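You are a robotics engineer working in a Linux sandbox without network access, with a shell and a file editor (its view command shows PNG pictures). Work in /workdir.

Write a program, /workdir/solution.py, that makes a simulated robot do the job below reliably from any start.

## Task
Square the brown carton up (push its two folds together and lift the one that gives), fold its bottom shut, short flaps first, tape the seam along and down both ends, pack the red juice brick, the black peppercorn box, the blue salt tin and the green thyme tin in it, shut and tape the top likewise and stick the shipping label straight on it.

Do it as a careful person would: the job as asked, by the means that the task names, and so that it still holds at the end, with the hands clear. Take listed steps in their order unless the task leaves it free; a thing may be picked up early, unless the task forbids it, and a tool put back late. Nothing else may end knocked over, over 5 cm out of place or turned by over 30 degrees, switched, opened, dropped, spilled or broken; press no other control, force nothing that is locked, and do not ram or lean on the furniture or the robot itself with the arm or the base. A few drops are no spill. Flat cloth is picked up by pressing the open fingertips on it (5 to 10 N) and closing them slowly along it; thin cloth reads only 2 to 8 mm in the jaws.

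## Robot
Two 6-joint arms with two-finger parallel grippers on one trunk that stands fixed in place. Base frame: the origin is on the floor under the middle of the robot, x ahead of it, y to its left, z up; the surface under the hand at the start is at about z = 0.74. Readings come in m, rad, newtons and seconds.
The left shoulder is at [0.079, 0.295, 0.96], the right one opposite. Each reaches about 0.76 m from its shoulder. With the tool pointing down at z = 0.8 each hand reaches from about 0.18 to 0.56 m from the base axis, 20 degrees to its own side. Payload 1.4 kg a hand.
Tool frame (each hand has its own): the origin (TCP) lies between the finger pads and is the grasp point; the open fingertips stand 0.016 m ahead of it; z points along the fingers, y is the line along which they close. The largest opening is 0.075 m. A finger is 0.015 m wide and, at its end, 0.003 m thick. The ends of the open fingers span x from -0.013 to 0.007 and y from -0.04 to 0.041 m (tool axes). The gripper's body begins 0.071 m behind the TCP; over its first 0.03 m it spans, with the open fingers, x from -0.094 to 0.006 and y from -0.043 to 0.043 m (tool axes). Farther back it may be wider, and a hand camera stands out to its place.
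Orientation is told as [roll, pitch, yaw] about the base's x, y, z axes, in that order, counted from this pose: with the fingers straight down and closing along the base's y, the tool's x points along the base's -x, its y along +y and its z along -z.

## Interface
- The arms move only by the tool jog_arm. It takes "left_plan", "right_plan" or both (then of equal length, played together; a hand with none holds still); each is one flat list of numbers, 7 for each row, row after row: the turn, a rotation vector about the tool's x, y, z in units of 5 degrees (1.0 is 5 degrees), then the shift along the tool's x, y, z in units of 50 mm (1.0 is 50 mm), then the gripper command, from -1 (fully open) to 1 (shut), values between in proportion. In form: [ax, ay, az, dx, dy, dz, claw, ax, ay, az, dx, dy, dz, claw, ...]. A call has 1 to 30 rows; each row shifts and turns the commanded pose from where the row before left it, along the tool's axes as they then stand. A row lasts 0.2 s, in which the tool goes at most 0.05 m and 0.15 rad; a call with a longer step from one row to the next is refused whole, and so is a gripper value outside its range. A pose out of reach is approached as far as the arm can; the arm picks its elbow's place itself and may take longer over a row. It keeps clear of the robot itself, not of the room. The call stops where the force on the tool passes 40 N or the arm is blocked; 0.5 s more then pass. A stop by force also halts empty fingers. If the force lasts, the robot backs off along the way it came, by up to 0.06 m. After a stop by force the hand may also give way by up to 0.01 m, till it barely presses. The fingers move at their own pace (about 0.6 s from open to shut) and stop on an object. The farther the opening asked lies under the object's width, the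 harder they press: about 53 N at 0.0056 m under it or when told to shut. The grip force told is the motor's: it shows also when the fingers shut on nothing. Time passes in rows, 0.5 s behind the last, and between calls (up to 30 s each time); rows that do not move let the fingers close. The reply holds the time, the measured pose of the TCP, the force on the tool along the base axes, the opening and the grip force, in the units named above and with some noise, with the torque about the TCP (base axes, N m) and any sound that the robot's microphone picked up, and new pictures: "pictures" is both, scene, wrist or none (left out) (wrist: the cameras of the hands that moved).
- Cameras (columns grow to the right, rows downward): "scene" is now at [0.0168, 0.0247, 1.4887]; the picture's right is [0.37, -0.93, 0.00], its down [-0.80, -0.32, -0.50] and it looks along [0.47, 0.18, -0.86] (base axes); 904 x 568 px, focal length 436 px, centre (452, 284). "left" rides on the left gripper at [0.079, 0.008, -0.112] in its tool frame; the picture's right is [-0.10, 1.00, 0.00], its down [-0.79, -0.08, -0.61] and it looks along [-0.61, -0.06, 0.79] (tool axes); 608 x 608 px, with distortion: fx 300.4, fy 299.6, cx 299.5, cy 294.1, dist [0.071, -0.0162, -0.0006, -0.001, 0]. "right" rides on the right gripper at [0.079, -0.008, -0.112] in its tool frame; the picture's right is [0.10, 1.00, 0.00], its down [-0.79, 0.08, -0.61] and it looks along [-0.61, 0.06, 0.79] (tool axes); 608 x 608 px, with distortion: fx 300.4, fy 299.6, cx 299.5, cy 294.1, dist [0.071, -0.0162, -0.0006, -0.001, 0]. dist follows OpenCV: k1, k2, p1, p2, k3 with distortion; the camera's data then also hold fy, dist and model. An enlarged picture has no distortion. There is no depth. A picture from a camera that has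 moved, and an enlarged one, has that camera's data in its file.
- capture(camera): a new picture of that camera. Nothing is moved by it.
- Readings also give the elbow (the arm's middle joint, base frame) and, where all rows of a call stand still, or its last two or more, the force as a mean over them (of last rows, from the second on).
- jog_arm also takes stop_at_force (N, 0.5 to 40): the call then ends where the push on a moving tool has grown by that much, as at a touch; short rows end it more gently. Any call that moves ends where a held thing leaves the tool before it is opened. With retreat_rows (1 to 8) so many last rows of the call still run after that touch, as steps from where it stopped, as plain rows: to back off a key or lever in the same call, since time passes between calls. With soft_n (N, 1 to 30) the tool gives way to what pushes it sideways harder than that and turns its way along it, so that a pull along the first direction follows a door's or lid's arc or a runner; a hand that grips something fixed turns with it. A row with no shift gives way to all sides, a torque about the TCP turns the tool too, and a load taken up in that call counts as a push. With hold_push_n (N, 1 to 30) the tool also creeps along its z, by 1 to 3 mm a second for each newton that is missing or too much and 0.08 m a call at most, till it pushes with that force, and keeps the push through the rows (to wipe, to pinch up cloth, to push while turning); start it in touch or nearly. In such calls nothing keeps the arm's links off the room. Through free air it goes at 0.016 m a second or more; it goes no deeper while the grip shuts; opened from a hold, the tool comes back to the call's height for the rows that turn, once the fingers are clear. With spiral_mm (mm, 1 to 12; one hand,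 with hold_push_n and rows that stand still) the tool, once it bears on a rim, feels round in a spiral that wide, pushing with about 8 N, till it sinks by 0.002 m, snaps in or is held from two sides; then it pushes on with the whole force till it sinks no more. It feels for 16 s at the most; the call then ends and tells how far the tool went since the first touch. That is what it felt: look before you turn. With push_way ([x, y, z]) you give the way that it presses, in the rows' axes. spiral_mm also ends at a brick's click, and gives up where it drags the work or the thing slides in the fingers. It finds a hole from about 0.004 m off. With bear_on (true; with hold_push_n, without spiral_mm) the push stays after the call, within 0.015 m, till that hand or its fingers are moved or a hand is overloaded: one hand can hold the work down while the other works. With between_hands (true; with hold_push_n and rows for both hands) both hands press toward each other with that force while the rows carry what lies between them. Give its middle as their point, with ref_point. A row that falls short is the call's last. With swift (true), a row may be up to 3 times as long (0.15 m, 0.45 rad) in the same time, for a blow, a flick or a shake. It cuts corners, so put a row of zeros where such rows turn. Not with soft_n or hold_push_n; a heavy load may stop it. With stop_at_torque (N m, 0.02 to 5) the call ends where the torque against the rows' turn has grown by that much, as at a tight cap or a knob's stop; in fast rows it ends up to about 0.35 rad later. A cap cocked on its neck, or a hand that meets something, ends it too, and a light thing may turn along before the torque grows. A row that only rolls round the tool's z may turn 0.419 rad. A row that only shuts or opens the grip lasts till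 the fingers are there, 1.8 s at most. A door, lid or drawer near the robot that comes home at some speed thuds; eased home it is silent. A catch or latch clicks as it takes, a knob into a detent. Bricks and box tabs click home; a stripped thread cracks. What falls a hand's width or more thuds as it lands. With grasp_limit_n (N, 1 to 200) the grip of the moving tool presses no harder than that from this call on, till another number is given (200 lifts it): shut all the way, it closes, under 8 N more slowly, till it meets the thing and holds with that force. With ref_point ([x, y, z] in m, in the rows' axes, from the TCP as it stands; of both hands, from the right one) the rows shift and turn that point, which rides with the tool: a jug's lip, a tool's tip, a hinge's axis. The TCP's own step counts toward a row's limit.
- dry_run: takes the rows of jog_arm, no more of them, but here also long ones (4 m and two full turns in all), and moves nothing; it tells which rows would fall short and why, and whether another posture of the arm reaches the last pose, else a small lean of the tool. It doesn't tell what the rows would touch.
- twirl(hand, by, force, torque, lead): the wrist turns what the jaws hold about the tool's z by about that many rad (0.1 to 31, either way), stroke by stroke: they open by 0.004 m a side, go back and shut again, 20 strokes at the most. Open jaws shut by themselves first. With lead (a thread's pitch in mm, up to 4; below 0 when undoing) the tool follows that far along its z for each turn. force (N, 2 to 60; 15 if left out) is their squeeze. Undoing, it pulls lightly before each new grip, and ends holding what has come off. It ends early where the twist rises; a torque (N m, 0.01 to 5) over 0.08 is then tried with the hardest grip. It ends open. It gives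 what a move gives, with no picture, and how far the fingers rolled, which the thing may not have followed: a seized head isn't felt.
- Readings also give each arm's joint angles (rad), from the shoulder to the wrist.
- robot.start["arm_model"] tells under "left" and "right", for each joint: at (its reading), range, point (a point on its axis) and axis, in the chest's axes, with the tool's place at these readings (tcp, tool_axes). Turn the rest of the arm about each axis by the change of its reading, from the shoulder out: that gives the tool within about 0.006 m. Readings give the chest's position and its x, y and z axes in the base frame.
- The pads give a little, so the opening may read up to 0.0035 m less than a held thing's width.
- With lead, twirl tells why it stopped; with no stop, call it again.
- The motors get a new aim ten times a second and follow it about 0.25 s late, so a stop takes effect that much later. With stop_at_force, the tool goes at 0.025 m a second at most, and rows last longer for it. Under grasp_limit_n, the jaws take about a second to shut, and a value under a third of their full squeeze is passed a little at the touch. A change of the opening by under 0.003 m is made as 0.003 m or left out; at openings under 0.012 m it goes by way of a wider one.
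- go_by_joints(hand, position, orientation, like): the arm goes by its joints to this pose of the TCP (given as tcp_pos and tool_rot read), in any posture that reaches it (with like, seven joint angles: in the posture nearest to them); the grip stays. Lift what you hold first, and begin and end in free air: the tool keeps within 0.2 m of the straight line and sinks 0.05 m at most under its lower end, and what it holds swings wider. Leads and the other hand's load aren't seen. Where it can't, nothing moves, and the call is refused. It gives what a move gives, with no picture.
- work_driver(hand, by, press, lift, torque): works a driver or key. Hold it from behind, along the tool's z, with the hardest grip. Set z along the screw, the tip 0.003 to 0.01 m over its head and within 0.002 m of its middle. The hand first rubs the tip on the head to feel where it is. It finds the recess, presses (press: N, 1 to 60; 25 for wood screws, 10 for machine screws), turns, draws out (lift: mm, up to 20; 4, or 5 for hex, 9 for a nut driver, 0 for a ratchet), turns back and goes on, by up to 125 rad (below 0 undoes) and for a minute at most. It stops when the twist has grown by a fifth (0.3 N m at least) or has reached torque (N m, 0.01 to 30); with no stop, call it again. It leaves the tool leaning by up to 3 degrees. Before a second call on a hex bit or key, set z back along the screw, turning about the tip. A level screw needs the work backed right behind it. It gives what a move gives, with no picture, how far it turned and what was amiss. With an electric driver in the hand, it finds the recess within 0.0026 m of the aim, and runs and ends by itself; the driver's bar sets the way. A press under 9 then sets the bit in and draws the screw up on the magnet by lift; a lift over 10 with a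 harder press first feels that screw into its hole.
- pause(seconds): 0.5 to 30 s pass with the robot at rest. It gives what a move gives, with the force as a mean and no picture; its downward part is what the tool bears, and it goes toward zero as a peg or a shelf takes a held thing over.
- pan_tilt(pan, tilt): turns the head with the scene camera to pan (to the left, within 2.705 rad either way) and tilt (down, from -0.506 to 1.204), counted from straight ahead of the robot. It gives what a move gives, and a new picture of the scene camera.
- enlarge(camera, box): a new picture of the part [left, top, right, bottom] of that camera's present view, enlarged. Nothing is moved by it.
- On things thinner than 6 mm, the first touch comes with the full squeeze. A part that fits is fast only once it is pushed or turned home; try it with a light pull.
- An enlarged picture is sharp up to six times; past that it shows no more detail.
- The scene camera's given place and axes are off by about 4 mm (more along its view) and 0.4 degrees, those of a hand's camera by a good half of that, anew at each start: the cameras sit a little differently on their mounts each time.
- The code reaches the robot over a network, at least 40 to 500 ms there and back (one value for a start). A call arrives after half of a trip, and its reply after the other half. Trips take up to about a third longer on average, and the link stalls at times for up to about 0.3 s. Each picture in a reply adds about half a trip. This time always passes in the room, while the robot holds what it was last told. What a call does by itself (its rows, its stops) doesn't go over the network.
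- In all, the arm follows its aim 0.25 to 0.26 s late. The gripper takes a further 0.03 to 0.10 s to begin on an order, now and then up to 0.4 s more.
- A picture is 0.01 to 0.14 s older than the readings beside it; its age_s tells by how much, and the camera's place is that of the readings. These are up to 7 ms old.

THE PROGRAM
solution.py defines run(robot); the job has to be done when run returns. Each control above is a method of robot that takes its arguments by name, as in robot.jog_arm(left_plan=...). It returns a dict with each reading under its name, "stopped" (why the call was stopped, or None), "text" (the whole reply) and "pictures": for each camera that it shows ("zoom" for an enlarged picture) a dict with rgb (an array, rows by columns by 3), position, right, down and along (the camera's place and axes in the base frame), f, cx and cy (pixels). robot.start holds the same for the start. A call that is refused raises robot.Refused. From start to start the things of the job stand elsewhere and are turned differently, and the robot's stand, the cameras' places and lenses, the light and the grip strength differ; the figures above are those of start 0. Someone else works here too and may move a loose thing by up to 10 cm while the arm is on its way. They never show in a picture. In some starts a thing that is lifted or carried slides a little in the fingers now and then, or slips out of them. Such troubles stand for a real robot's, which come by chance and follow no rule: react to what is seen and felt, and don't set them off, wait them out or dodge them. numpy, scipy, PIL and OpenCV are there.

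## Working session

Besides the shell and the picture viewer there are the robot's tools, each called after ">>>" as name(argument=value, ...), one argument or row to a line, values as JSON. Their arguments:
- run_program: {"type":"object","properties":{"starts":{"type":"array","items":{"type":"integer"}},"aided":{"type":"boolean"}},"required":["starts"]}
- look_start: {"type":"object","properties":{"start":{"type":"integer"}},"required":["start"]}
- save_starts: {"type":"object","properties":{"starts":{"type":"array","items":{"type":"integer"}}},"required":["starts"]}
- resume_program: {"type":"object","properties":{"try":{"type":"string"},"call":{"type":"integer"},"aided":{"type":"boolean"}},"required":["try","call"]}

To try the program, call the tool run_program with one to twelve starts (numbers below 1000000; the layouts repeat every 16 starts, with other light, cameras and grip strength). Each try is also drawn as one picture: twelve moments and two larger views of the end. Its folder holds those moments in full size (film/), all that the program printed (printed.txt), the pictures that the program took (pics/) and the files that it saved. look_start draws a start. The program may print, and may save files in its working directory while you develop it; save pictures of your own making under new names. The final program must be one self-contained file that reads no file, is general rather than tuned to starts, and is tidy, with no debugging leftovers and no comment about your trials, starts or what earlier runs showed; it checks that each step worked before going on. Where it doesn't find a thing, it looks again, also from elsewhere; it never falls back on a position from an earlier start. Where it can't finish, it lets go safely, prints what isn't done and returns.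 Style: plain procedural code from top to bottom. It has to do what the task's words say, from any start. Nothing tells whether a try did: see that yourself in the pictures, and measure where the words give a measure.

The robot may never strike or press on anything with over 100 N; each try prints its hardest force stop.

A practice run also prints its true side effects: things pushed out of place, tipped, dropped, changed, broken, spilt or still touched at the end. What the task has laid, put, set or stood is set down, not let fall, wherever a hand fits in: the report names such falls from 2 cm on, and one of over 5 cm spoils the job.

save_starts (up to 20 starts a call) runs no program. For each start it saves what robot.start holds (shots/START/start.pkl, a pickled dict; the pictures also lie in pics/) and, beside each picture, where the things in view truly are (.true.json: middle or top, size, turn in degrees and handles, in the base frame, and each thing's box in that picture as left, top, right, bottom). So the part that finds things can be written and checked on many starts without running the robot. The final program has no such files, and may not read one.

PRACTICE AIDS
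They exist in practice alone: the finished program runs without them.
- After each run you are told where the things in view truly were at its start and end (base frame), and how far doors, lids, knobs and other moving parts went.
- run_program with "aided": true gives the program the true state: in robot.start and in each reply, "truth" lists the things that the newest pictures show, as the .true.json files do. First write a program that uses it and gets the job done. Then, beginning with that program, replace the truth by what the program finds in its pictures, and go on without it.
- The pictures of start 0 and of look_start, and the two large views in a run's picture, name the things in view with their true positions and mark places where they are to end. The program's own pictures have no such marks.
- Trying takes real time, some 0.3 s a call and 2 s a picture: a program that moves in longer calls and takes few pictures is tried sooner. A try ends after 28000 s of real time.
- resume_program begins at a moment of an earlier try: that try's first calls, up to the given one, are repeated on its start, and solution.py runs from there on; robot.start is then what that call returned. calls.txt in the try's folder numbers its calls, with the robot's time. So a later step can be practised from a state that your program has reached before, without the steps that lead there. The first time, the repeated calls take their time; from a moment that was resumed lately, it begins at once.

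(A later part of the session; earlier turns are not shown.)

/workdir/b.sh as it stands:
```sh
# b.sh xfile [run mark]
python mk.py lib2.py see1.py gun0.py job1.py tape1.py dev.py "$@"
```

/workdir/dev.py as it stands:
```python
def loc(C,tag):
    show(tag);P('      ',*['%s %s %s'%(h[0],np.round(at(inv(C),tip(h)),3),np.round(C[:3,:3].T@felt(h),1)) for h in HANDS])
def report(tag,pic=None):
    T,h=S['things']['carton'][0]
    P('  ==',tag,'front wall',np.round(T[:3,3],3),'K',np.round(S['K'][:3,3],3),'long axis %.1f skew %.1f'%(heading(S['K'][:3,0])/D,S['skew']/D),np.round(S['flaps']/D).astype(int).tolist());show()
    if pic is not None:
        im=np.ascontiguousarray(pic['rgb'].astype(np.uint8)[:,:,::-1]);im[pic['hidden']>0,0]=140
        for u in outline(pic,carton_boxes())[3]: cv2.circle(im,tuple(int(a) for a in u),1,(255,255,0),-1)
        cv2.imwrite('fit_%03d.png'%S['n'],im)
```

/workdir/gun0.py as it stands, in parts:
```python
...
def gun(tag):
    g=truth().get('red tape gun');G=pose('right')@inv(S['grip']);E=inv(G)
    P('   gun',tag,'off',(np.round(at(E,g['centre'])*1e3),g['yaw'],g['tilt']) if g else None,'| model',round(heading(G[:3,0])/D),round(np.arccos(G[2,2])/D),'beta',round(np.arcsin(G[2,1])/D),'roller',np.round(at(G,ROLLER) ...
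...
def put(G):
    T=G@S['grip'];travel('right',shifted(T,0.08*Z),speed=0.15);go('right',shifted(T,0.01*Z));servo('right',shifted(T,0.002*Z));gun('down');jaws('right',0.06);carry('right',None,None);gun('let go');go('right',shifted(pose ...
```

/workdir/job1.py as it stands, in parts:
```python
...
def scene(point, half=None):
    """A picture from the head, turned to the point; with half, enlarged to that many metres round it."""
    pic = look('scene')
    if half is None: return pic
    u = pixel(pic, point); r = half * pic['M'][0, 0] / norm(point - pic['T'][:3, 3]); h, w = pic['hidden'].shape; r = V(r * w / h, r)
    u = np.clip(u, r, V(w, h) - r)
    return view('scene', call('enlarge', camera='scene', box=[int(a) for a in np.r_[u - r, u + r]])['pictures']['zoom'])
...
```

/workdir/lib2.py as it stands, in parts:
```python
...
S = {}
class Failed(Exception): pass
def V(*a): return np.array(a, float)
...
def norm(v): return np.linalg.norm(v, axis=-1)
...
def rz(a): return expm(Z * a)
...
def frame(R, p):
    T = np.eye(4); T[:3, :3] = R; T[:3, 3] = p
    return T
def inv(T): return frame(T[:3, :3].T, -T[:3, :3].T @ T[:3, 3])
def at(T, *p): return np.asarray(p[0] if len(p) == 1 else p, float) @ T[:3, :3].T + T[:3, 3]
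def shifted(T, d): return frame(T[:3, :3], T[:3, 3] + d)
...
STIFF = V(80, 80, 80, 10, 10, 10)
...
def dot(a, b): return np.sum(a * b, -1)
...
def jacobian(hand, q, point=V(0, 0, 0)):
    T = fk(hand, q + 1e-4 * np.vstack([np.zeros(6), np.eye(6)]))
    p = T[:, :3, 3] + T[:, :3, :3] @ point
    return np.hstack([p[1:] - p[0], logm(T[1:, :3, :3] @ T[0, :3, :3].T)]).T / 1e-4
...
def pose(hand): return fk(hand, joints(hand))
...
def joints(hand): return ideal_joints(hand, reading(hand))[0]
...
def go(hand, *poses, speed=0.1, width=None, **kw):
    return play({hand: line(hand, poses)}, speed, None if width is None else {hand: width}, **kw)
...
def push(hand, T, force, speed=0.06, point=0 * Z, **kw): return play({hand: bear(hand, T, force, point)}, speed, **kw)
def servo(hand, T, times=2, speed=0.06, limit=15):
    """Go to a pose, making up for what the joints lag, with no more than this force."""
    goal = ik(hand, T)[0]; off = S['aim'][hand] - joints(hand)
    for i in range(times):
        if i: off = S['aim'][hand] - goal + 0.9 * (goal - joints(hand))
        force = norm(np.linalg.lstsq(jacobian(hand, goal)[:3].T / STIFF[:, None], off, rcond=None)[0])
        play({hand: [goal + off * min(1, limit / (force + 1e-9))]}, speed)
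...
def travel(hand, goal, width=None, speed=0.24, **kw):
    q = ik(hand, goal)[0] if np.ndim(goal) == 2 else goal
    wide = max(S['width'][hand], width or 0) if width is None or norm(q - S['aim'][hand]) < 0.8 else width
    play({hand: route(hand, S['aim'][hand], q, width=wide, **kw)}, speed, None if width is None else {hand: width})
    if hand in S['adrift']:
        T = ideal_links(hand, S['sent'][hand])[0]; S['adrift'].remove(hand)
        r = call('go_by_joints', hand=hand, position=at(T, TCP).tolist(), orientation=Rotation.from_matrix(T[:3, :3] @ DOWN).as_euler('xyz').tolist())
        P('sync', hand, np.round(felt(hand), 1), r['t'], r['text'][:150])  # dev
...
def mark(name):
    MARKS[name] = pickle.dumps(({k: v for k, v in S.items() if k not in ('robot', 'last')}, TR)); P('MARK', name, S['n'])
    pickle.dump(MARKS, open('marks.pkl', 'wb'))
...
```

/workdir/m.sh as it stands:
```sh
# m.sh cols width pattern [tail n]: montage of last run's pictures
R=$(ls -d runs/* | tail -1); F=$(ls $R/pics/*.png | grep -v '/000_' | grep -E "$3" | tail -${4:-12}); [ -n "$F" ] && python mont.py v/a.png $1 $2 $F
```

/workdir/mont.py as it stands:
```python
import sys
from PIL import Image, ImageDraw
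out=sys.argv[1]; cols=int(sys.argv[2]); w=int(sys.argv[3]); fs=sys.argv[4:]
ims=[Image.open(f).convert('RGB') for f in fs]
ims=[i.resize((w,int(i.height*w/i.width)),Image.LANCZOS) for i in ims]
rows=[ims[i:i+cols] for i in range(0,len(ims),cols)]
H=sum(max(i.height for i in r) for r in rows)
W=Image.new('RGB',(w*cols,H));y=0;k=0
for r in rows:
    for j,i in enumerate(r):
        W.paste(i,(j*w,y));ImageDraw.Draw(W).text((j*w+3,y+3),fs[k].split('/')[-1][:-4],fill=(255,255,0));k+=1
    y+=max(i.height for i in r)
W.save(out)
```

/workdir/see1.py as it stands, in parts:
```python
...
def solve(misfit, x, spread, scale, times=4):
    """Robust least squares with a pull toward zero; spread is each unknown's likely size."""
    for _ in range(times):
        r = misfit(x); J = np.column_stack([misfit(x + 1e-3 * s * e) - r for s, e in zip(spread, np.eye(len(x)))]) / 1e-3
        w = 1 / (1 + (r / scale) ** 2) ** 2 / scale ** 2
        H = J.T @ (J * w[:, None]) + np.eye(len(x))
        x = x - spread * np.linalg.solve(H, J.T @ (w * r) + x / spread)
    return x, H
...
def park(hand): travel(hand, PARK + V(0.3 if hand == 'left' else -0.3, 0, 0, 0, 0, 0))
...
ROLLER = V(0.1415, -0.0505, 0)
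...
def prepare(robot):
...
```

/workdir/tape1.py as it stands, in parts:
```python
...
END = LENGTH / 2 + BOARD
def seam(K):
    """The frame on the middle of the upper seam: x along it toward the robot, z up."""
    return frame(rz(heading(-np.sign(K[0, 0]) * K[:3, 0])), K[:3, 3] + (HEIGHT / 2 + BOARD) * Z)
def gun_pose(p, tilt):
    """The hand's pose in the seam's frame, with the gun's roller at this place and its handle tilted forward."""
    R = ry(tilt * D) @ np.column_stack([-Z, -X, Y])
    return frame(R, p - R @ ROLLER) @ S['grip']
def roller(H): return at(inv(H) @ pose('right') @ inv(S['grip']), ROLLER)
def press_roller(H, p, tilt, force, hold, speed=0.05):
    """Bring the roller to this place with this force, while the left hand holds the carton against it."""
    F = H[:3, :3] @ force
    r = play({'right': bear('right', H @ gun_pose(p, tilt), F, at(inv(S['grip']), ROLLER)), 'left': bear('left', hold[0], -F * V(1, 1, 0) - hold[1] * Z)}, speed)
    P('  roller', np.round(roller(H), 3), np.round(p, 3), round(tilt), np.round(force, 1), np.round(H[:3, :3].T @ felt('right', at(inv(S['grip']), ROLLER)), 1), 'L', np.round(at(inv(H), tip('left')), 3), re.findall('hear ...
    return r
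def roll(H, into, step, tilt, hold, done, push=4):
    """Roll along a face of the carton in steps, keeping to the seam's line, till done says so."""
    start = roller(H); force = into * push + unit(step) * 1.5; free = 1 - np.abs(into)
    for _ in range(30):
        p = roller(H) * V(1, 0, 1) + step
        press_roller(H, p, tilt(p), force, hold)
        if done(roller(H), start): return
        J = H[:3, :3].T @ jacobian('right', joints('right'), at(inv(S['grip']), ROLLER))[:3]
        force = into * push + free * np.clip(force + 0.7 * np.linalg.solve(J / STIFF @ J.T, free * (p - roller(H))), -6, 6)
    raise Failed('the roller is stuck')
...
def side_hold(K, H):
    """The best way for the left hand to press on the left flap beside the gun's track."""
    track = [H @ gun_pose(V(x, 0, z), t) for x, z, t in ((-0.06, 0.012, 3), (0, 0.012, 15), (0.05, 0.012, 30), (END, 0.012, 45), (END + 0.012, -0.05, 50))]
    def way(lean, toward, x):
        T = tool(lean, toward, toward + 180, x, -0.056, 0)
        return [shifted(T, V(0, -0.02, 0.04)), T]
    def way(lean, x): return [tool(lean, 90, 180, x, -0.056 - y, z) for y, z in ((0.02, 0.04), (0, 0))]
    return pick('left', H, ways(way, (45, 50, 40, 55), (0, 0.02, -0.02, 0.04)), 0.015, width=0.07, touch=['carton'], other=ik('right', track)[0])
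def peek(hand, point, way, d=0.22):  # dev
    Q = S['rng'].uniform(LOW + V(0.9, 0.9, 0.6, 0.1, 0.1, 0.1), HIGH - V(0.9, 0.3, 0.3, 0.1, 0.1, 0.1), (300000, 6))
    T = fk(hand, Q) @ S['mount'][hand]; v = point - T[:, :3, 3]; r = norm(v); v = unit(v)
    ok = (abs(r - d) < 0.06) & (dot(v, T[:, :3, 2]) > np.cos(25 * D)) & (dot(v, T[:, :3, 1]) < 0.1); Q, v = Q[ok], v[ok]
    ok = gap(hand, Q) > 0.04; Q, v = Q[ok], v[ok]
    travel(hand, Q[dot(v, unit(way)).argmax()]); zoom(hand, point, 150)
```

View /workdir/v/a.png

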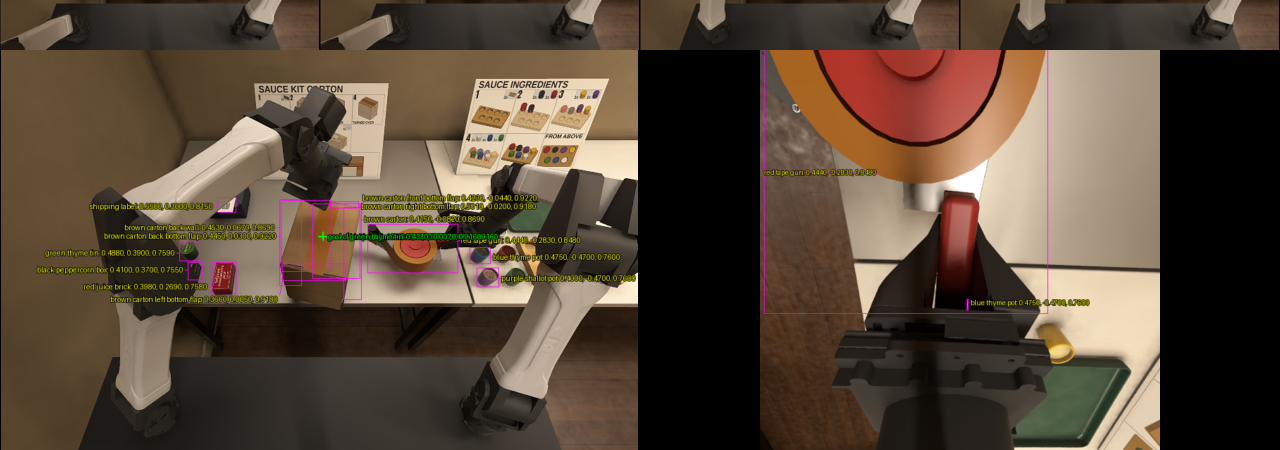

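```bash
cd /workdir && cat > x10.py <<'E'
def float_to(H,p,tilt,hold,n=3):
    F=0*Z
    for i in range(n):
        press_roller(H,p,tilt,F,hold);e=p-roller(H)
        if norm(e)<0.003: break
        J=H[:3,:3].T@jacobian('right',joints('right'),at(inv(S['grip']),ROLLER))[:3];F=F+0.7*np.linalg.solve(J/STIFF@J.T,e)
def run(robot):
    st=prepare(robot);K=S['K'];H=seam(K);A=H[:3,:3];grip=S['grip']
    if st=='held':
        hold=S['hold'],16;p=V(-END-0.012,0,-0.045)
        travel('right',H@gun_pose(p-0.03*X,3),speed=0.15);servo('right',H@gun_pose(p-0.012*X,3));gun('near')
        press_roller(H,p,3,6*X,hold)
        roll(H,X,0.008*Z,lambda p:3,hold,lambda p,s:p[2]>-0.017,6);S['wall']=w=roller(H)[0];mark('wall');st='wall'
    if st=='wall':
        hold=S['hold'],16;w=S['wall']
        press_roller(H,roller(H),3,1*X+2*Z,hold)
        roll(H,X,0.008*Z,lambda p:3,hold,lambda p,s:p[2]>0.005,1)
        press_roller(H,V(w+0.018,0,0.012),3,-1*Z,hold)
        press_roller(H,V(w+0.018,0,0.008),3,-6*Z,hold)
        roll(H,-Z,0.012*X,lambda p:3,hold,lambda p,s:p[0]>-0.05,6)
        gun('half');mark('half');st='half'
    if st=='half':
        press_roller(H,roller(H),3,-8*Z,(S['hold'],10));w=S['wall']+2*END+0.024
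        go('left',S['hold'],shifted(S['hold'],A@V(0.02,0,0.06)));loc(H,'left off')
        (up,T),rating=side_hold(K,H);travel('left',up,0.07);scene(K[:3,3],0.2);go('left',T);push('left',T,-14*Z);hold=T,14;loc(H,'side')
        tilt=lambda p:np.interp(p[0],(-0.04,END-0.02),(3,50))
        roll(H,-Z,0.012*X,tilt,hold,lambda p,s:p[0]>w-0.035,6);S['hold']=T;mark('edge');st='edge'
    if st=='edge':
        hold=S['hold'],14;w=S['wall']+2*END+0.024;z=roller(H)[2]
        float_to(H,V(w-0.012,0,z+0.002),55,hold,1);float_to(H,V(w+0.002,0,z-0.008),55,hold,2);float_to(H,V(w,0,z-0.024),55,hold,2)
        press_roller(H,V(w-0.005,0,z-0.024),55,-6*X,hold)
        roll(H,-X,-0.008*Z,lambda p:55,hold,lambda p,s:p[2]<-0.05,6);gun('end');mark('end');st='end'
    if st=='end':
        hold=S['hold'],14;p=roller(H)
        for t in (48,42,36,30):
            press_roller(H,p,t,-4*X,hold);gun(t)
        for d in (0.01,0.04): press_roller(H,p+d*X,30,0*X,hold)
        mark('cut')
        go('left',shifted(pose('left'),0.06*Z));park('left');go('right',shifted(pose('right'),0.12*Z));put(frame(rz(88*D),V(0.44,-0.28,0.769)));park('right')
        scene(K[:3,3],0.16);peek('right',at(H,-END,0,-0.02),A@V(1,0,-0.3),0.25)
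E
sed -i "s/gun('down');jaws('right',0.06);carry('right',None,None)/gun('down');S['load']['right']=None;jaws('right',0.06);carry('right',None,None)/" gun0.py
cat > r.sh <<'E'
R=$(ls -d runs/* | tail -1); grep -v '^#[0-9]* t=[0-9.]* .*o=0.0[0-9]* *$' $R/log.txt | grep -v '^#.*heard' | sed 's/ bbf.*//' | awk '/^  roller/{printf "%s", $0; next} {print}' | sed 's/  */ /g; s/0\././g' | cut -c1-200; tail -3 $R/printed.txt
E
sh b.sh x10.py 057 held
```

```text
runs/057_start6 call 247
```

>>> resume_program(
  try="057_start6",
  call=247,
  aided=true,
)

```text
start 6: the program crashed; ended at 422 s after 32 calls; force stops 0; side effects: kit carton back bottom is still touched; kit carton front bottom is still touched; kc gun is still touched; picture: runs/060_start6/film.png
truly, at the start (base frame, m): brown carton middle [0.505, 0.1, 0.742], turned -90.0 degrees; red juice brick middle [0.398, 0.269, 0.758], turned 2.0 degrees; brown carton inside top [0.458, 0.1, 0.818], turned -90.0 degrees; black peppercorn box middle [0.41, 0.37, 0.755], turned 0.0 degrees; blue salt tin middle [0.594, 0.443, 0.76], turned -133.0 degrees; green thyme tin middle [0.488, 0.39, 0.759], turned -179.0 degrees; shipping label middle [0.65, 0.3, 0.815], turned -90.0 degrees; brown carton back bottom flap middle [0.414, -0.05, 0.751], turned to 0.0 degrees (shut 90.0, open 0.0); brown carton front bottom flap middle [0.414, 0.1, 0.742], turned to 0.0 degrees (shut 90.0, open 0.0); brown carton left bottom flap middle [0.418, 0.13, 0.748], turned to 0.0 degrees (shut 90.0, open 0.0); brown carton right bottom flap middle [0.418, -0.08, 0.744], turned to -0.0 degrees (shut 90.0, open 0.0); brown carton back wall middle [0.505, -0.05, 0.751], turned to 178.0 degrees (shut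 90.0, open 0.0); brown carton left wall middle [0.505, 0.13, 0.748], turned to 2.0 degrees (shut 90.0, open 0.0); brown carton back top flap middle [0.596, -0.05, 0.751], turned to 0.0 degrees (shut 90.0, open 0.0); brown carton left top flap middle [0.592, 0.13, 0.748], turned to 0.0 degrees (shut 90.0, open 0.0); brown carton front top flap middle [0.596, 0.1, 0.742], turned to 0.0 degrees (shut 90.0, open 0.0)
truly, at the end (base frame, m): brown carton middle [0.388, -0.079, 0.869], turned -19.0 degrees; red juice brick middle [0.398, 0.269, 0.758], turned 2.0 degrees; brown carton inside top [0.412, -0.006, 0.916], turned -19.0 degrees; black peppercorn box middle [0.41, 0.37, 0.755], turned 0.0 degrees; shipping label middle [0.65, 0.3, 0.815], turned -90.0 degrees; brown carton left bottom flap middle [0.35, 0.013, 0.918], turned to 89.5 degrees (shut 90.0, open 0.0); brown carton right bottom flap middle [0.481, -0.028, 0.918], turned to 89.6 degrees (shut 90.0, open 0.0); red tape gun middle [0.564, -0.06, 0.899], turned -18.0 degrees; brown carton right wall middle [0.517, -0.041, 0.869], turned to 87.4 degrees (shut 90.0, open 0.0); brown carton front bottom flap middle [0.4, -0.043, 0.926], turned to 83.7 degrees (shut 90.0, open 0.0); brown carton left wall middle [0.314, 0.027, 0.869], turned to 87.4 degrees (shut 90.0, open 0.0); brown carton back bottom flap middle [0.431, 0.028, 0.925], turned to 86.0 degrees (shut 90.0, open 0.0); brown carton back wall middle [0.443, 0.065, 0.869], turned to 92.6 degrees (shut 90.0, open 0.0); brown carton left top flap middle [0.314, 0.027, 0.781], turned to 0.0 degrees (shut 90.0, open 0.0); brown carton front top flap middle [0.389, -0.076, 0.778], turned to 4.7 degrees (shut 90.0, open 0.0); leaflet middle [0.899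, -0.005, 0.873], turned -90.0 degrees
truly, parts that move: brown carton back bottom flap turns from 90 (shut) to 0 (open) degrees: 0 at the start, 0 to 90.3 on the way, 86 at the end; brown carton front bottom flap turns from 90 (shut) to 0 (open) degrees: 0 at the start, 0 to 90.3 on the way, 83.7 at the end; brown carton left bottom flap turns from 90 (shut) to 0 (open) degrees: 0 at the start, 0 to 90 on the way, 89.5 at the end; brown carton right bottom flap turns from 90 (shut) to 0 (open) degrees: -0 at the start, -0 to 90 on the way, 89.6 at the end; brown carton back wall turns from 90 (shut) to 0 (open) degrees: 178 at the start, 92.6 to 178 on the way, 92.6 at the end; brown carton left wall turns from 90 (shut) to 0 (open) degrees: 2 at the start, 2 to 87.4 on the way, 87.4 at the end; brown carton back top flap turns from 90 (shut) to 0 (open) degrees: 0 at the start, 0 to 0 on the way, 0 at the end; brown carton left top flap turns from 90 (shut) to 0 (open) degrees: 0 at the start, 0 to 0 on the way, 0 at the end
Traceback (most recent call last):
  File "solution.py", line 766, in run
    roll(H,-Z,0.012*X,lambda p:3,hold,lambda p,s:p[0]>-0.05,6)
    ~~~~^^^^^^^^^^^^^^^^^^^^^^^^^^^^^^^^^^^^^^^^^^^^^^^^^^^^^^
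  File "solution.py", line 715, in roll
    press_roller(H, p, tilt(p), force, hold)
    ~~~~~~~~~~~~^^^^^^^^^^^^^^^^^^^^^^^^^^^^
  File "solution.py", line 707, in press_roller
    r = play({'right': bear('right', H @ gun_pose(p, tilt), F, at(inv(S['grip']), ROLLER)), 'left': bear('left', hold[0], -F * V(1, 1, 0) - hold[1] * Z)}, speed)
  File "solution.py", line 190, in play
    raise Failed(r['stopped'] or 'out of reach')
<run_path>.Failed: stopped in row 1 (right hand): the arm was blocked; the commanded pose is now the measured one
```

```bash
cd /workdir && sh r.sh; sh m.sh 3 600 zoom 3
```

```text
 gun near off (array([2., 2., 7.]), -6.0, 91) | model -10 90 beta 4 roller [ .549 -.048 .883] F [-.2 -.6 1.2] o .0218
 roller [-.109 .002 -.053] [-.12 . -.045] 3 [6. . .] [5.2 1.2 1.2] L [ .072 -.003 -.002] ['heard: rip'] T ([.389, -.075, .869], -19.0, 90)
 roller [-.108 .003 -.051] [-.109 . -.045] 3 [6. . 1.5] [5.5 .6 2.3] L [ .072 -.002 -.002] [] T ([.389, -.075, .869], -19.0, 90)
 roller [-.108 .002 -.048] [-.108 . -.043] 3 [6. .1 2.2] [5.7 1. 3. ] L [ .072 -.002 -.002] [] T ([.389, -.075, .869], -19.0, 90)
 roller [-.108 .001 -.042] [-.108 . -.04 ] 3 [6. .2 3. ] [5.7 1.1 2.7] L [ .072 -.002 -.002] [] T ([.389, -.075, .869], -19.0, 90)
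 roller [-.108 .001 -.035] [-.108 . -.034] 3 [6. .3 3.1] [5.7 1.1 2.7] L [ .072 -.002 -.002] ['heard: rip'] T ([.389, -.075, .869], -19.0, 90)
 roller [-.108 .001 -.027] [-.108 . -.027] 3 [6. .2 3.3] [5.7 .8 2.7] L [ .072 -.002 -.002] [] T ([.389, -.075, .869], -19.0, 90)
 roller [-.107 .001 -.019] [-.108 . -.019] 3 [6. .2 3.3] [5.7 .7 2.6] L [ .072 -.002 -.002] ['heard: rip'] T ([.389, -.075, .869], -19.0, 90)
 roller [-.107 . -.01 ] [-.107 . -.011] 3 [6. . 3.2] [5.7 .4 2.4] L [ .072 -.002 -.002] [] T ([.389, -.075, .869], -19.0, 90)
MARK wall 258
 roller [-.112 .001 -.009] [-.107 . -.01 ] 3 [1. . 2.] [1. .4 1.4] L [ .074 -.002 -.003] [] T ([.389, -.075, .869], -19.0, 90)
 roller [-.107 -.001 .005] [-.112 . -.001] 3 [1. . 1.5] [ .6 -. -.2] L [ .074 -.002 -.002] [] T ([.389, -.075, .869], -19.0, 90)
 roller [-.107 .004 .003] [-.089 . .012] 3 [-. -. -1.] [.9 .8 .9] L [ .074 -.002 -.002] [] T ([.389, -.075, .869], -19.0, 90)
 roller [-.109 .018 -.018] [-.089 . .008] 3 [-. -. -6.] [ 1.8 -.6 -1.8] L [ .075 -.002 -.002] [] T ([.388, -.075, .869], -19.0, 90)
 roller [-.107 .02 -.047] [-.097 . -.018] 3 [ 1.5 . -6. ] [ 3.2 -.9 -1.2] L [ .075 -.002 -.002] [] T ([.388, -.074, .869], -19.0, 90)
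 roller [-.109 .01 -.069] [-.095 . -.047] 3 [ 1.7 -3.5 -6. ] [ 3.2 -2.7 -1.5] L [ .075 .003 -.002] [] T ([.388, -.077, .869], -19.0, 90)
 roller [-.11 .001 -.081] [-.097 . -.069] 3 [ 2.2 -5.3 -6. ] [ 3.4 -3.7 -2.4] L [ .075 .006 -.002] [] T ([.387, -.079, .869], -19.0, 90)
 roller [-.11 -.001 -.092] [-.098 . -.081] 3 [ 2.7 -5.3 -6. ] [ 3.9 -2.8 -2.1] L [ .075 .006 -.002] [] T ([.387, -.08, .869], -19.0, 90)
 roller [-.11 . -.102] [-.098 . -.092] 3 [ 3.3 -4.8 -6. ] [ 4.4 -3. -2.1] L [ .075 .006 -.002] [] T ([.387, -.08, .869], -19.0, 90)
 roller [-.109 -. -.111] [-.098 . -.102] 3 [ 3.8 -4.6 -6. ] [ 4.8 -3. -2.6] L [ .075 .006 -.002] ['heard: snap'] T ([.387, -.08, .869], -19.0, 90)
 roller [-.108 . -.124] [-.097 . -.111] 3 [ 4.3 -4.4 -6. ] [ 5.4 -2. -1.5] L [ .075 .006 -.002] [] T ([.387, -.08, .869], -19.0, 90)
 roller [-.107 . -.135] [-.096 . -.124] 3 [ 4.8 -4.3 -6. ] [ 5.9 -1.7 -1.7] L [ .074 .006 -.002] [] T ([.387, -.08, .869], -19.0, 90)
 roller [-.106 .001 -.147] [-.095 . -.135] 3 [ 5.2 -4.2 -6. ] [ 6.4 -1.6 -1.6] L [ .074 .005 -.002] [] T ([.387, -.08, .869], -19.0, 90)
 roller [-.104 .002 -.158] [-.094 . -.147] 3 [ 5.7 -4.3 -6. ] [ 6.8 -2.1 -1.6] L [ .074 .006 -.002] [] T ([.387, -.08, .869], -19.0, 90)
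 roller [-.103 .002 -.167] [-.092 . -.158] 3 [ 6. -4.4 -6. ] [ 6.9 -2.7 -2.2] L [ .074 .006 -.002] [] T ([.387, -.08, .869], -19.0, 90)
 roller [-.103 .001 -.175] [-.091 . -.167] 3 [ 6. -4.7 -6. ] [ 6.9 -3. -2.6] L [ .074 .006 -.002] [] T ([.387, -.08, .869], -19.0, 90)
 roller [-.103 -.001 -.175] [-.091 . -.175] 3 [ 6. -4.7 -6. ] [ 6.6 -4.2 -4.3] L [ .074 .006 -.002] [] T ([.387, -.08, .869], -19.0, 90)
 roller [-.103 -.003 -.175] [-.091 . -.175] 3 [ 6. -4.2 -6. ] [ 6.6 -3.1 -4.7] L [ .074 .005 -.002] [] T ([.387, -.08, .869], -19.0, 90)
 roller [-.103 -.002 -.175] [-.091 . -.175] 3 [ 6. -3.3 -6. ] [ 6.6 -2.5 -4.6] L [ .073 .004 -.002] [] T ([.387, -.08, .869], -19.0, 90)
 roller [-.102 -.001 -.176] [-.091 . -.175] 3 [ 6. -2.6 -6. ] [ 6.6 -2.1 -4.7] L [ .073 .004 -.002] [] T ([.387, -.08, .869], -19.0, 90)
#279 t=421.6 r p=[ .5494 -.0308 .9401] F=[-13.8 -.8 -4.6] o=.0218 | l p=[.3486 .0087 .9291] F=[ 6.1 -3.9 -17.8] o=.0440 stopped in row 1 (right hand): the arm was blocked; the commanded pose is now th
!! stopped in row 1 (right hand): the arm was blocked; the commanded pose is now the measured one
 ft [-1.4, -.7, 3.8] [.6, -.2, -.5]
  File "solution.py", line 190, in play
    raise Failed(r['stopped'] or 'out of reach')
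<run_path>.Failed: stopped in row 1 (right hand): the arm was blocked; the commanded pose is now the measured one
```

View /workdir/v/a.png

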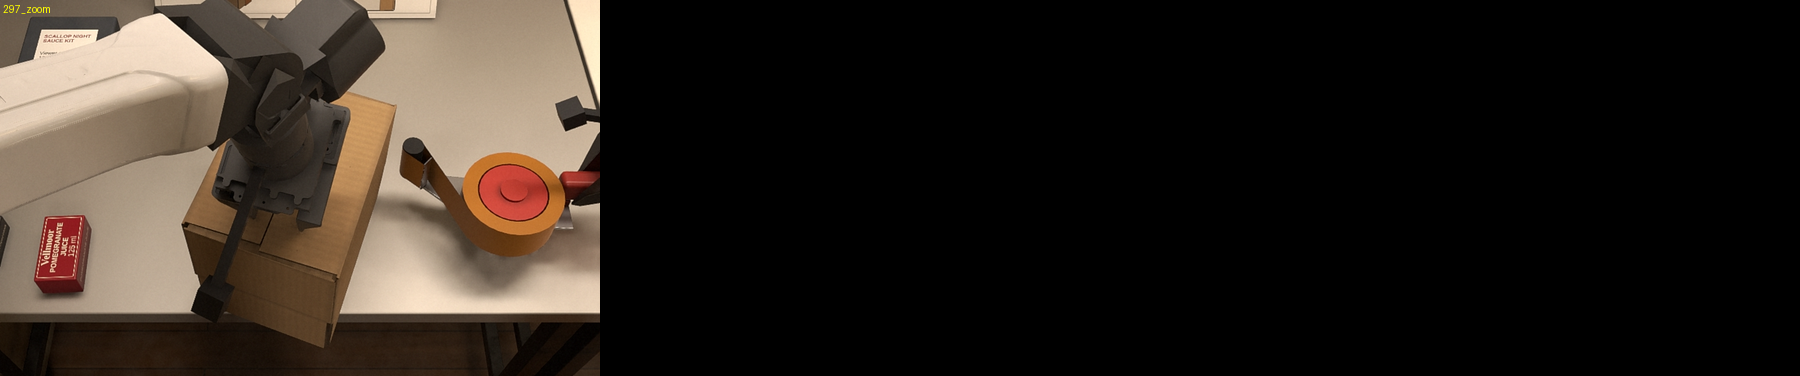

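```bash
cd /workdir && python - <<'E'
s=open('x10.py').read()
a=s.index("def float_to");b=s.index("def run")
s=s[:a]+'''def float_to(H,p,tilt,hold,F=0*Z,n=5,tol=V(0.004,0.006,0.003)):
    for i in range(n):
        press_roller(H,p,tilt,F,hold);e=p-roller(H)
        if (np.abs(e)<tol).all(): break
        J=H[:3,:3].T@jacobian('right',joints('right'),at(inv(S['grip']),ROLLER))[:3];F=F+0.8*np.linalg.solve(J/STIFF@J.T,e)
    return F
'''+s[b:]
a=s.index("        press_roller(H,roller(H),3,1*X+2*Z");b=s.index("        roll(H,-Z,0.012*X,lambda p:3")
s=s[:a]+'''        press_roller(H,roller(H),3,0.5*X+2*Z,hold)
        F=float_to(H,V(w,0,0.016),3,hold,1.2*Z,tol=V(0.01,0.01,0.003))
        F=float_to(H,V(w+0.016,0,0.013),3,hold,F+0.7*X)
        press_roller(H,V(w+0.016,0,0.008),3,-6*Z+0.3*X,hold);assert roller(H)[2]>0
'''+s[b:]
s=s.replace("float_to(H,V(w-0.012,0,z+0.002),55,hold,1);float_to(H,V(w+0.002,0,z-0.008),55,hold,2);float_to(H,V(w,0,z-0.024),55,hold,2)","F=float_to(H,V(w-0.002,0,z-0.002),55,hold,0.5*X);F=float_to(H,V(w-0.002,0,z-0.024),55,hold,-1*Z)")
open('x10.py','w').write(s)
s=open('tape1.py').read()
s=s.replace("        if done(roller(H), start): return\n","        if done(roller(H), start): return\n        if dot(roller(H) - start, into) > 0.015: raise Failed('the roller has run off')\n")
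open('tape1.py','w').write(s)
E
sh b.sh x10.py 060 wall
```

```text
runs/060_start6 call 258
```

>>> resume_program(
  try="060_start6",
  call=258,
  aided=true,
)

```text
start 6: the program ran to its end; ended at 489 s after 59 calls; force stops 0; side effects: none; picture: runs/061_start6/film.png
truly, at the start (base frame, m): brown carton middle [0.505, 0.1, 0.742], turned -90.0 degrees; red juice brick middle [0.398, 0.269, 0.758], turned 2.0 degrees; brown carton inside top [0.458, 0.1, 0.818], turned -90.0 degrees; black peppercorn box middle [0.41, 0.37, 0.755], turned 0.0 degrees; blue salt tin middle [0.594, 0.443, 0.76], turned -133.0 degrees; green thyme tin middle [0.488, 0.39, 0.759], turned -179.0 degrees; shipping label middle [0.65, 0.3, 0.815], turned -90.0 degrees; brown carton back bottom flap middle [0.414, -0.05, 0.751], turned to 0.0 degrees (shut 90.0, open 0.0); brown carton front bottom flap middle [0.414, 0.1, 0.742], turned to 0.0 degrees (shut 90.0, open 0.0); brown carton left bottom flap middle [0.418, 0.13, 0.748], turned to 0.0 degrees (shut 90.0, open 0.0); brown carton right bottom flap middle [0.418, -0.08, 0.744], turned to -0.0 degrees (shut 90.0, open 0.0); brown carton back wall middle [0.505, -0.05, 0.751], turned to 178.0 degrees (shut 90.0, open 0.0); brown carton left wall middle [0.505, 0.13, 0.748], turned to 2.0 degrees (shut 90.0, open 0.0); brown carton back top flap middle [0.596, -0.05, 0.751], turned to 0.0 degrees (shut 90.0, open 0.0); brown carton left top flap middle [0.592, 0.13, 0.748], turned to 0.0 degrees (shut 90.0, open 0.0); brown carton front top flap middle [0.596, 0.1, 0.742], turned to 0.0 degrees (shut 90.0, open 0.0)
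truly, at the end (base frame, m): brown carton middle [0.41, -0.082, 0.869], turned -14.0 degrees; red juice brick middle [0.398, 0.269, 0.758], turned 2.0 degrees; brown carton inside top [0.429, -0.008, 0.916], turned -14.0 degrees; black peppercorn box middle [0.41, 0.37, 0.755], turned 0.0 degrees; blue salt tin middle [0.594, 0.443, 0.76], turned -133.0 degrees; green thyme tin middle [0.488, 0.39, 0.759], turned -179.0 degrees; shipping label middle [0.65, 0.3, 0.815], turned -90.0 degrees; brown carton right bottom flap middle [0.499, -0.024, 0.918], turned to 90.0 degrees (shut 90.0, open 0.0); brown carton right wall middle [0.536, -0.034, 0.869], turned to 87.4 degrees (shut 90.0, open 0.0); brown carton front bottom flap middle [0.419, -0.045, 0.922], turned to 90.3 degrees (shut 90.0, open 0.0); brown carton right top flap middle [0.535, -0.034, 0.782], turned to 0.2 degrees (shut 90.0, open 0.0); brown carton back bottom flap middle [0.444, 0.028, 0.922], turned to 90.3 degrees (shut 90.0, open 0.0); brown carton back wall middle [0.454, 0.065, 0.869], turned to 92.6 degrees (shut 90.0, open 0.0); brown carton left bottom flap middle [0.365, 0.007, 0.918], turned to 90.0 degrees (shut 90.0, open 0.0); brown carton front top flap middle [0.41, -0.082, 0.778], turned to 0.5 degrees (shut 90.0, open 0.0); red tape gun middle [0.438, -0.282, 0.769], turned 88.0 degrees
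truly, parts that move: brown carton back bottom flap turns from 90 (shut) to 0 (open) degrees: 0 at the start, 0 to 90.3 on the way, 90.3 at the end; brown carton front bottom flap turns from 90 (shut) to 0 (open) degrees: 0 at the start, 0 to 90.3 on the way, 90.3 at the end; brown carton left bottom flap turns from 90 (shut) to 0 (open) degrees: 0 at the start, 0 to 90 on the way, 90 at the end; brown carton right bottom flap turns from 90 (shut) to 0 (open) degrees: -0 at the start, -0 to 90 on the way, 90 at the end; brown carton back wall turns from 90 (shut) to 0 (open) degrees: 178 at the start, 92.6 to 178 on the way, 92.6 at the end; brown carton left wall turns from 90 (shut) to 0 (open) degrees: 2 at the start, 2 to 87.4 on the way, 87.4 at the end; brown carton back top flap turns from 90 (shut) to 0 (open) degrees: 0 at the start, 0 to 0.8 on the way, 0.6 at the end; brown carton left top flap turns from 90 (shut) to 0 (open) degrees: 0 at the start, 0 to 0 on the way, 0 at the end
```

```bash
cd /workdir && sh r.sh; sh m.sh 3 600 zoom 3
```

```text
 roller [-.113 .001 -.008] [-.108 .001 -.01 ] 3 [.5 . 2. ] [.5 .4 1.3] L [ .074 -.002 -.002] [] T ([.389, -.075, .869], -19.0, 90)
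 roller [-.111 -.001 .024] [-.107 . .016] 3 [. . 1.2] [ .1 -.4 -.5] L [ .074 -.002 -.002] [] T ([.389, -.075, .869], -19.0, 90)
 roller [-.11 -. .022] [-.107 . .016] 3 [-. -.6 -. ] [-. -.9 -1.2] L [ .075 -.001 -.002] [] T ([.389, -.075, .869], -19.0, 90)
 roller [-.109 -.001 .02 ] [-.107 . .016] 3 [-. -1.1 -.9] [-. -.9 -1.8] L [ .075 -. -.002] [] T ([.389, -.075, .869], -19.0, 90)
 roller [-.104 .002 .013] [-.107 . .016] 3 [-.1 -1.2 -1.5] [-.1 -1. -1.2] L [ .075 -. -.002] [] T ([.389, -.075, .869], -19.0, 90)
 roller [-.089 -.005 .011] [-.091 . .013] 3 [ .6 -1.2 -1.5] [ .4 .9 -.4] L [ .075 -. -.003] ['heard: rip'] T ([.389, -.075, .869], -19.0, 90)
 roller [-.09 -.003 .008] [-.091 . .008] 3 [ .3 . -6. ] [ . .8 -5.7] L [ .074 -.001 -.002] [] T ([.389, -.075, .869], -19.0, 90)
 roller [-.066 . .008] [-.078 . .008] 3 [ 1.5 . -6. ] [ .7 .3 -6.5] L [ .073 -.003 -.002] ['heard: rip'] T ([.389, -.075, .869], -19.0, 90)
 roller [-.048 . .008] [-.054 . .008] 3 [ 1. . -6.] [ .5 .8 -6.3] L [ .074 -.002 -.002] ['heard: rip'] T ([.389, -.075, .869], -19.0, 90)
 gun half off (array([-3., 3., 7.]), 9.0, 91) | model -5 90 beta 2 roller [ .466 -.023 .933] F [-.7 -.6 -6.3] o .0218
MARK half 267
 roller [-.049 . .007] [-.048 . .008] 3 [-. -. -8.] [-.1 .1 -7.9] L [ .074 -.001 -.002] [] T ([.389, -.075, .869], -19.0, 90)
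 T left off ([.389, -.075, .869], -19.0, 90)
 l [ .091 -.002 .051] [ .9 -.6 3.2] r [-.074 -.017 .195] [-.8 -1. -7.1]
 chose left [55, .04] .0146 {'reach': ((.15), 0, [-.3, .5, 1.3, 1.4, -1.0, 1.6])}
 T side ([.389, -.075, .869], -19.0, 90)
 l [ .041 -.059 -. ] [ -.2 1.2 -14.4] r [-.074 -.017 .195] [-.8 -.9 -7.1]
 roller [-.022 -. .008] [-.037 . .007] 4 [ 1.5 . -6. ] [ .6 .6 -6.7] L [ .038 -.059 . ] ['heard: rip'] T ([.389, -.075, .869], -19.0, 90)
 roller [-.001 -.001 .007] [-.01 . .008] 14 [ .9 .2 -6. ] [ .1 .4 -6.3] L [ .039 -.059 . ] ['heard: rip'] T ([.389, -.075, .869], -19.0, 90)
 roller [ .011 -. .006] [.011 . .007] 22 [ .4 .1 -6. ] [ .2 .5 -5.6] L [ .039 -.058 . ] [] T ([.389, -.075, .869], -19.0, 90)
 roller [ .02 -. .005] [.023 . .006] 26 [ .4 .2 -6. ] [ .6 .9 -5.4] L [ .039 -.059 -. ] ['heard: rip'] T ([.389, -.075, .869], -19.0, 90)
 roller [.032 .001 .005] [.032 . .005] 29 [ .7 .6 -6. ] [ .4 .2 -6.4] L [ .038 -.059 -. ] ['heard: rip'] T ([.389, -.075, .869], -19.0, 90)
 roller [.043 .001 .005] [.044 . .005] 34 [ .7 .5 -6. ] [ .5 .3 -6. ] L [ .039 -.058 -. ] [] T ([.389, -.075, .869], -19.0, 90)
 roller [.053 . .005] [.055 . .005] 38 [ .7 .3 -6. ] [ 1.1 .7 -5.3] L [ .039 -.058 -. ] ['heard: rip'] T ([.389, -.075, .869], -19.0, 90)
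 roller [.064 .002 .004] [.065 . .005] 41 [ 1.1 .6 -6. ] [ .5 . -6.1] L [ .039 -.058 -. ] [] T ([.389, -.075, .869], -19.0, 90)
 roller [ .076 -.001 .005] [.076 . .004] 46 [ .8 .2 -6. ] [ .9 .3 -5.6] L [ .039 -.058 . ] ['heard: rip'] T ([.389, -.074, .869], -19.0, 90)
 roller [.087 .001 .005] [.088 . .005] 50 [ 1.3 .7 -6. ] [ 1.3 .7 -5.5] L [ .038 -.058 -. ] [] T ([.389, -.074, .869], -19.0, 90)
 roller [.098 .002 .005] [.099 . .005] 50 [ 1.1 .4 -6. ] [ .9 .1 -5.8] L [ .038 -.059 -. ] [] T ([.389, -.074, .869], -19.0, 90)
 roller [.109 .001 .005] [.11 . .005] 50 [ .9 . -6. ] [ 2. 1.1 -4.7] L [ .039 -.057 . ] [] T ([.389, -.074, .869], -19.0, 90)
MARK edge 286
 roller [ .137 -.002 -.002] [.132 . .003] 55 [.5 . . ] [.1 .3 .9] L [ .039 -.057 -. ] ['heard: rip'] T ([.39, -.074, .869], -19.0, 90)
 roller [.132 .001 .002] [.132 . .003] 55 [.5 .5 .7] [-.1 -. .6] L [ .039 -.058 -. ] [] T ([.39, -.074, .869], -19.0, 90)
 roller [ .131 .005 -.025] [ .132 . -.019] 55 [-. -. -1.] [-.2 -.6 -.3] L [ .04 -.057 -. ] [] T ([.39, -.074, .869], -19.0, 90)
 roller [ .133 .002 -.024] [ .132 . -.019] 55 [-.1 -.4 -.6] [-.2 -.5 .2] L [ .04 -.057 -. ] [] T ([.39, -.074, .869], -19.0, 90)
 roller [ .134 -. -.022] [ .132 . -.019] 55 [-.2 -.5 -.2] [-.7 -.7 . ] L [ .041 -.056 -. ] [] T ([.39, -.074, .869], -19.0, 90)
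 roller [ .122 .006 -.018] [ .129 . -.019] 55 [-6. -. -.] [-6.2 -1. -.7] L [ .057 -.053 .001] [] T ([.39, -.074, .869], -19.0, 90)
 roller [ .112 .014 -.03 ] [ .122 . -.026] 55 [-6. -. -1.5] [-5.8 -1.3 -1.5] L [ .057 -.053 .001] [] T ([.401, -.079, .869], -16.0, 90)
 roller [ .114 -.002 -.047] [ .112 . -.038] 55 [-6. -5.1 -4.5] [-2.4 -1.2 -.9] L [ .066 -.038 .002] [] T ([.401, -.079, .869], -16.0, 90)
 roller [ .112 .002 -.056] [ .114 -. -.055] 55 [-6. -.9 -.8] [-4.4 .2 1.1] L [ .065 -.042 .002] ['heard: rip'] T ([.401, -.079, .869], -16.0, 90)
 gun end off (array([-4., 1., 3.]), -17.0, 90) | model -17 89 beta 55 roller [.312 .022 .869] F [ 4.2 -1.5 1.1] o .0218
MARK end 295
 roller [ .105 .01 -.062] [ .112 .002 -.056] 48 [-4. -. -.] [-1.8 1.3 .9] L [ .055 -.048 .001] [] T ([.41, -.083, .869], -14.0, 90)
 gun 48 off (array([-3., -., 4.]), -18.0, 89) | model -19 89 beta 50 roller [.316 .011 .863] F [ 1.3 -1.7 .9] o .0218
 roller [ .105 .01 -.062] [ .112 .002 -.056] 42 [-4. -. -.] [-1.4 1.7 2. ] L [ .055 -.048 .001] [] T ([.41, -.083, .869], -14.0, 90)
 gun 42 off (array([-4., ., 4.]), -18.0, 89) | model -19 88 beta 44 roller [.317 .011 .863] F [ .8 -2. 2. ] o .0218
 roller [ .107 .007 -.063] [ .112 .002 -.056] 36 [-4. -. -.] [-.8 2.9 3. ] L [ .055 -.048 .001] ['heard: snap'] T ([.41, -.082, .869], -14.0, 90)
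 gun 36 off (array([-4., -1., 4.]), -17.0, 89) | model -19 89 beta 38 roller [.316 .015 .862] F [-.1 -3. 3. ] o .0218
 roller [ .109 -.001 -.056] [ .112 .002 -.056] 30 [-4. -. -.] [-2.1 2.2 1.8] L [ .055 -.048 .001] [] T ([.41, -.082, .869], -14.0, 90)
 gun 30 off (array([-4., -2., 5.]), -15.0, 91) | model -16 90 beta 31 roller [.316 .023 .869] F [ 1.4 -2.7 1.8] o .0218
 roller [ .122 .002 -.062] [ .122 .002 -.056] 30 [. . .] [1.6 3.1 3.4] L [ .044 -.051 -. ] [] T ([.41, -.082, .869], -14.0, 90)
 roller [ .151 .002 -.062] [ .152 .002 -.056] 30 [. . .] [1.8 3.3 3.7] L [ .044 -.051 -. ] [] T ([.41, -.082, .869], -14.0, 90)
MARK cut 301
 gun down off (array([-1., 2., 1.]), 88.0, 0) | model 88 0 beta 0 roller [ .495 -.141 .769] F [.2 .5 .3] o .0218
 gun let go off (array([-4., 2., -.]), 88.0, 0) | model 88 1 beta 0 roller [ .496 -.138 .772] F [-. -.1 .1] o .0599
```

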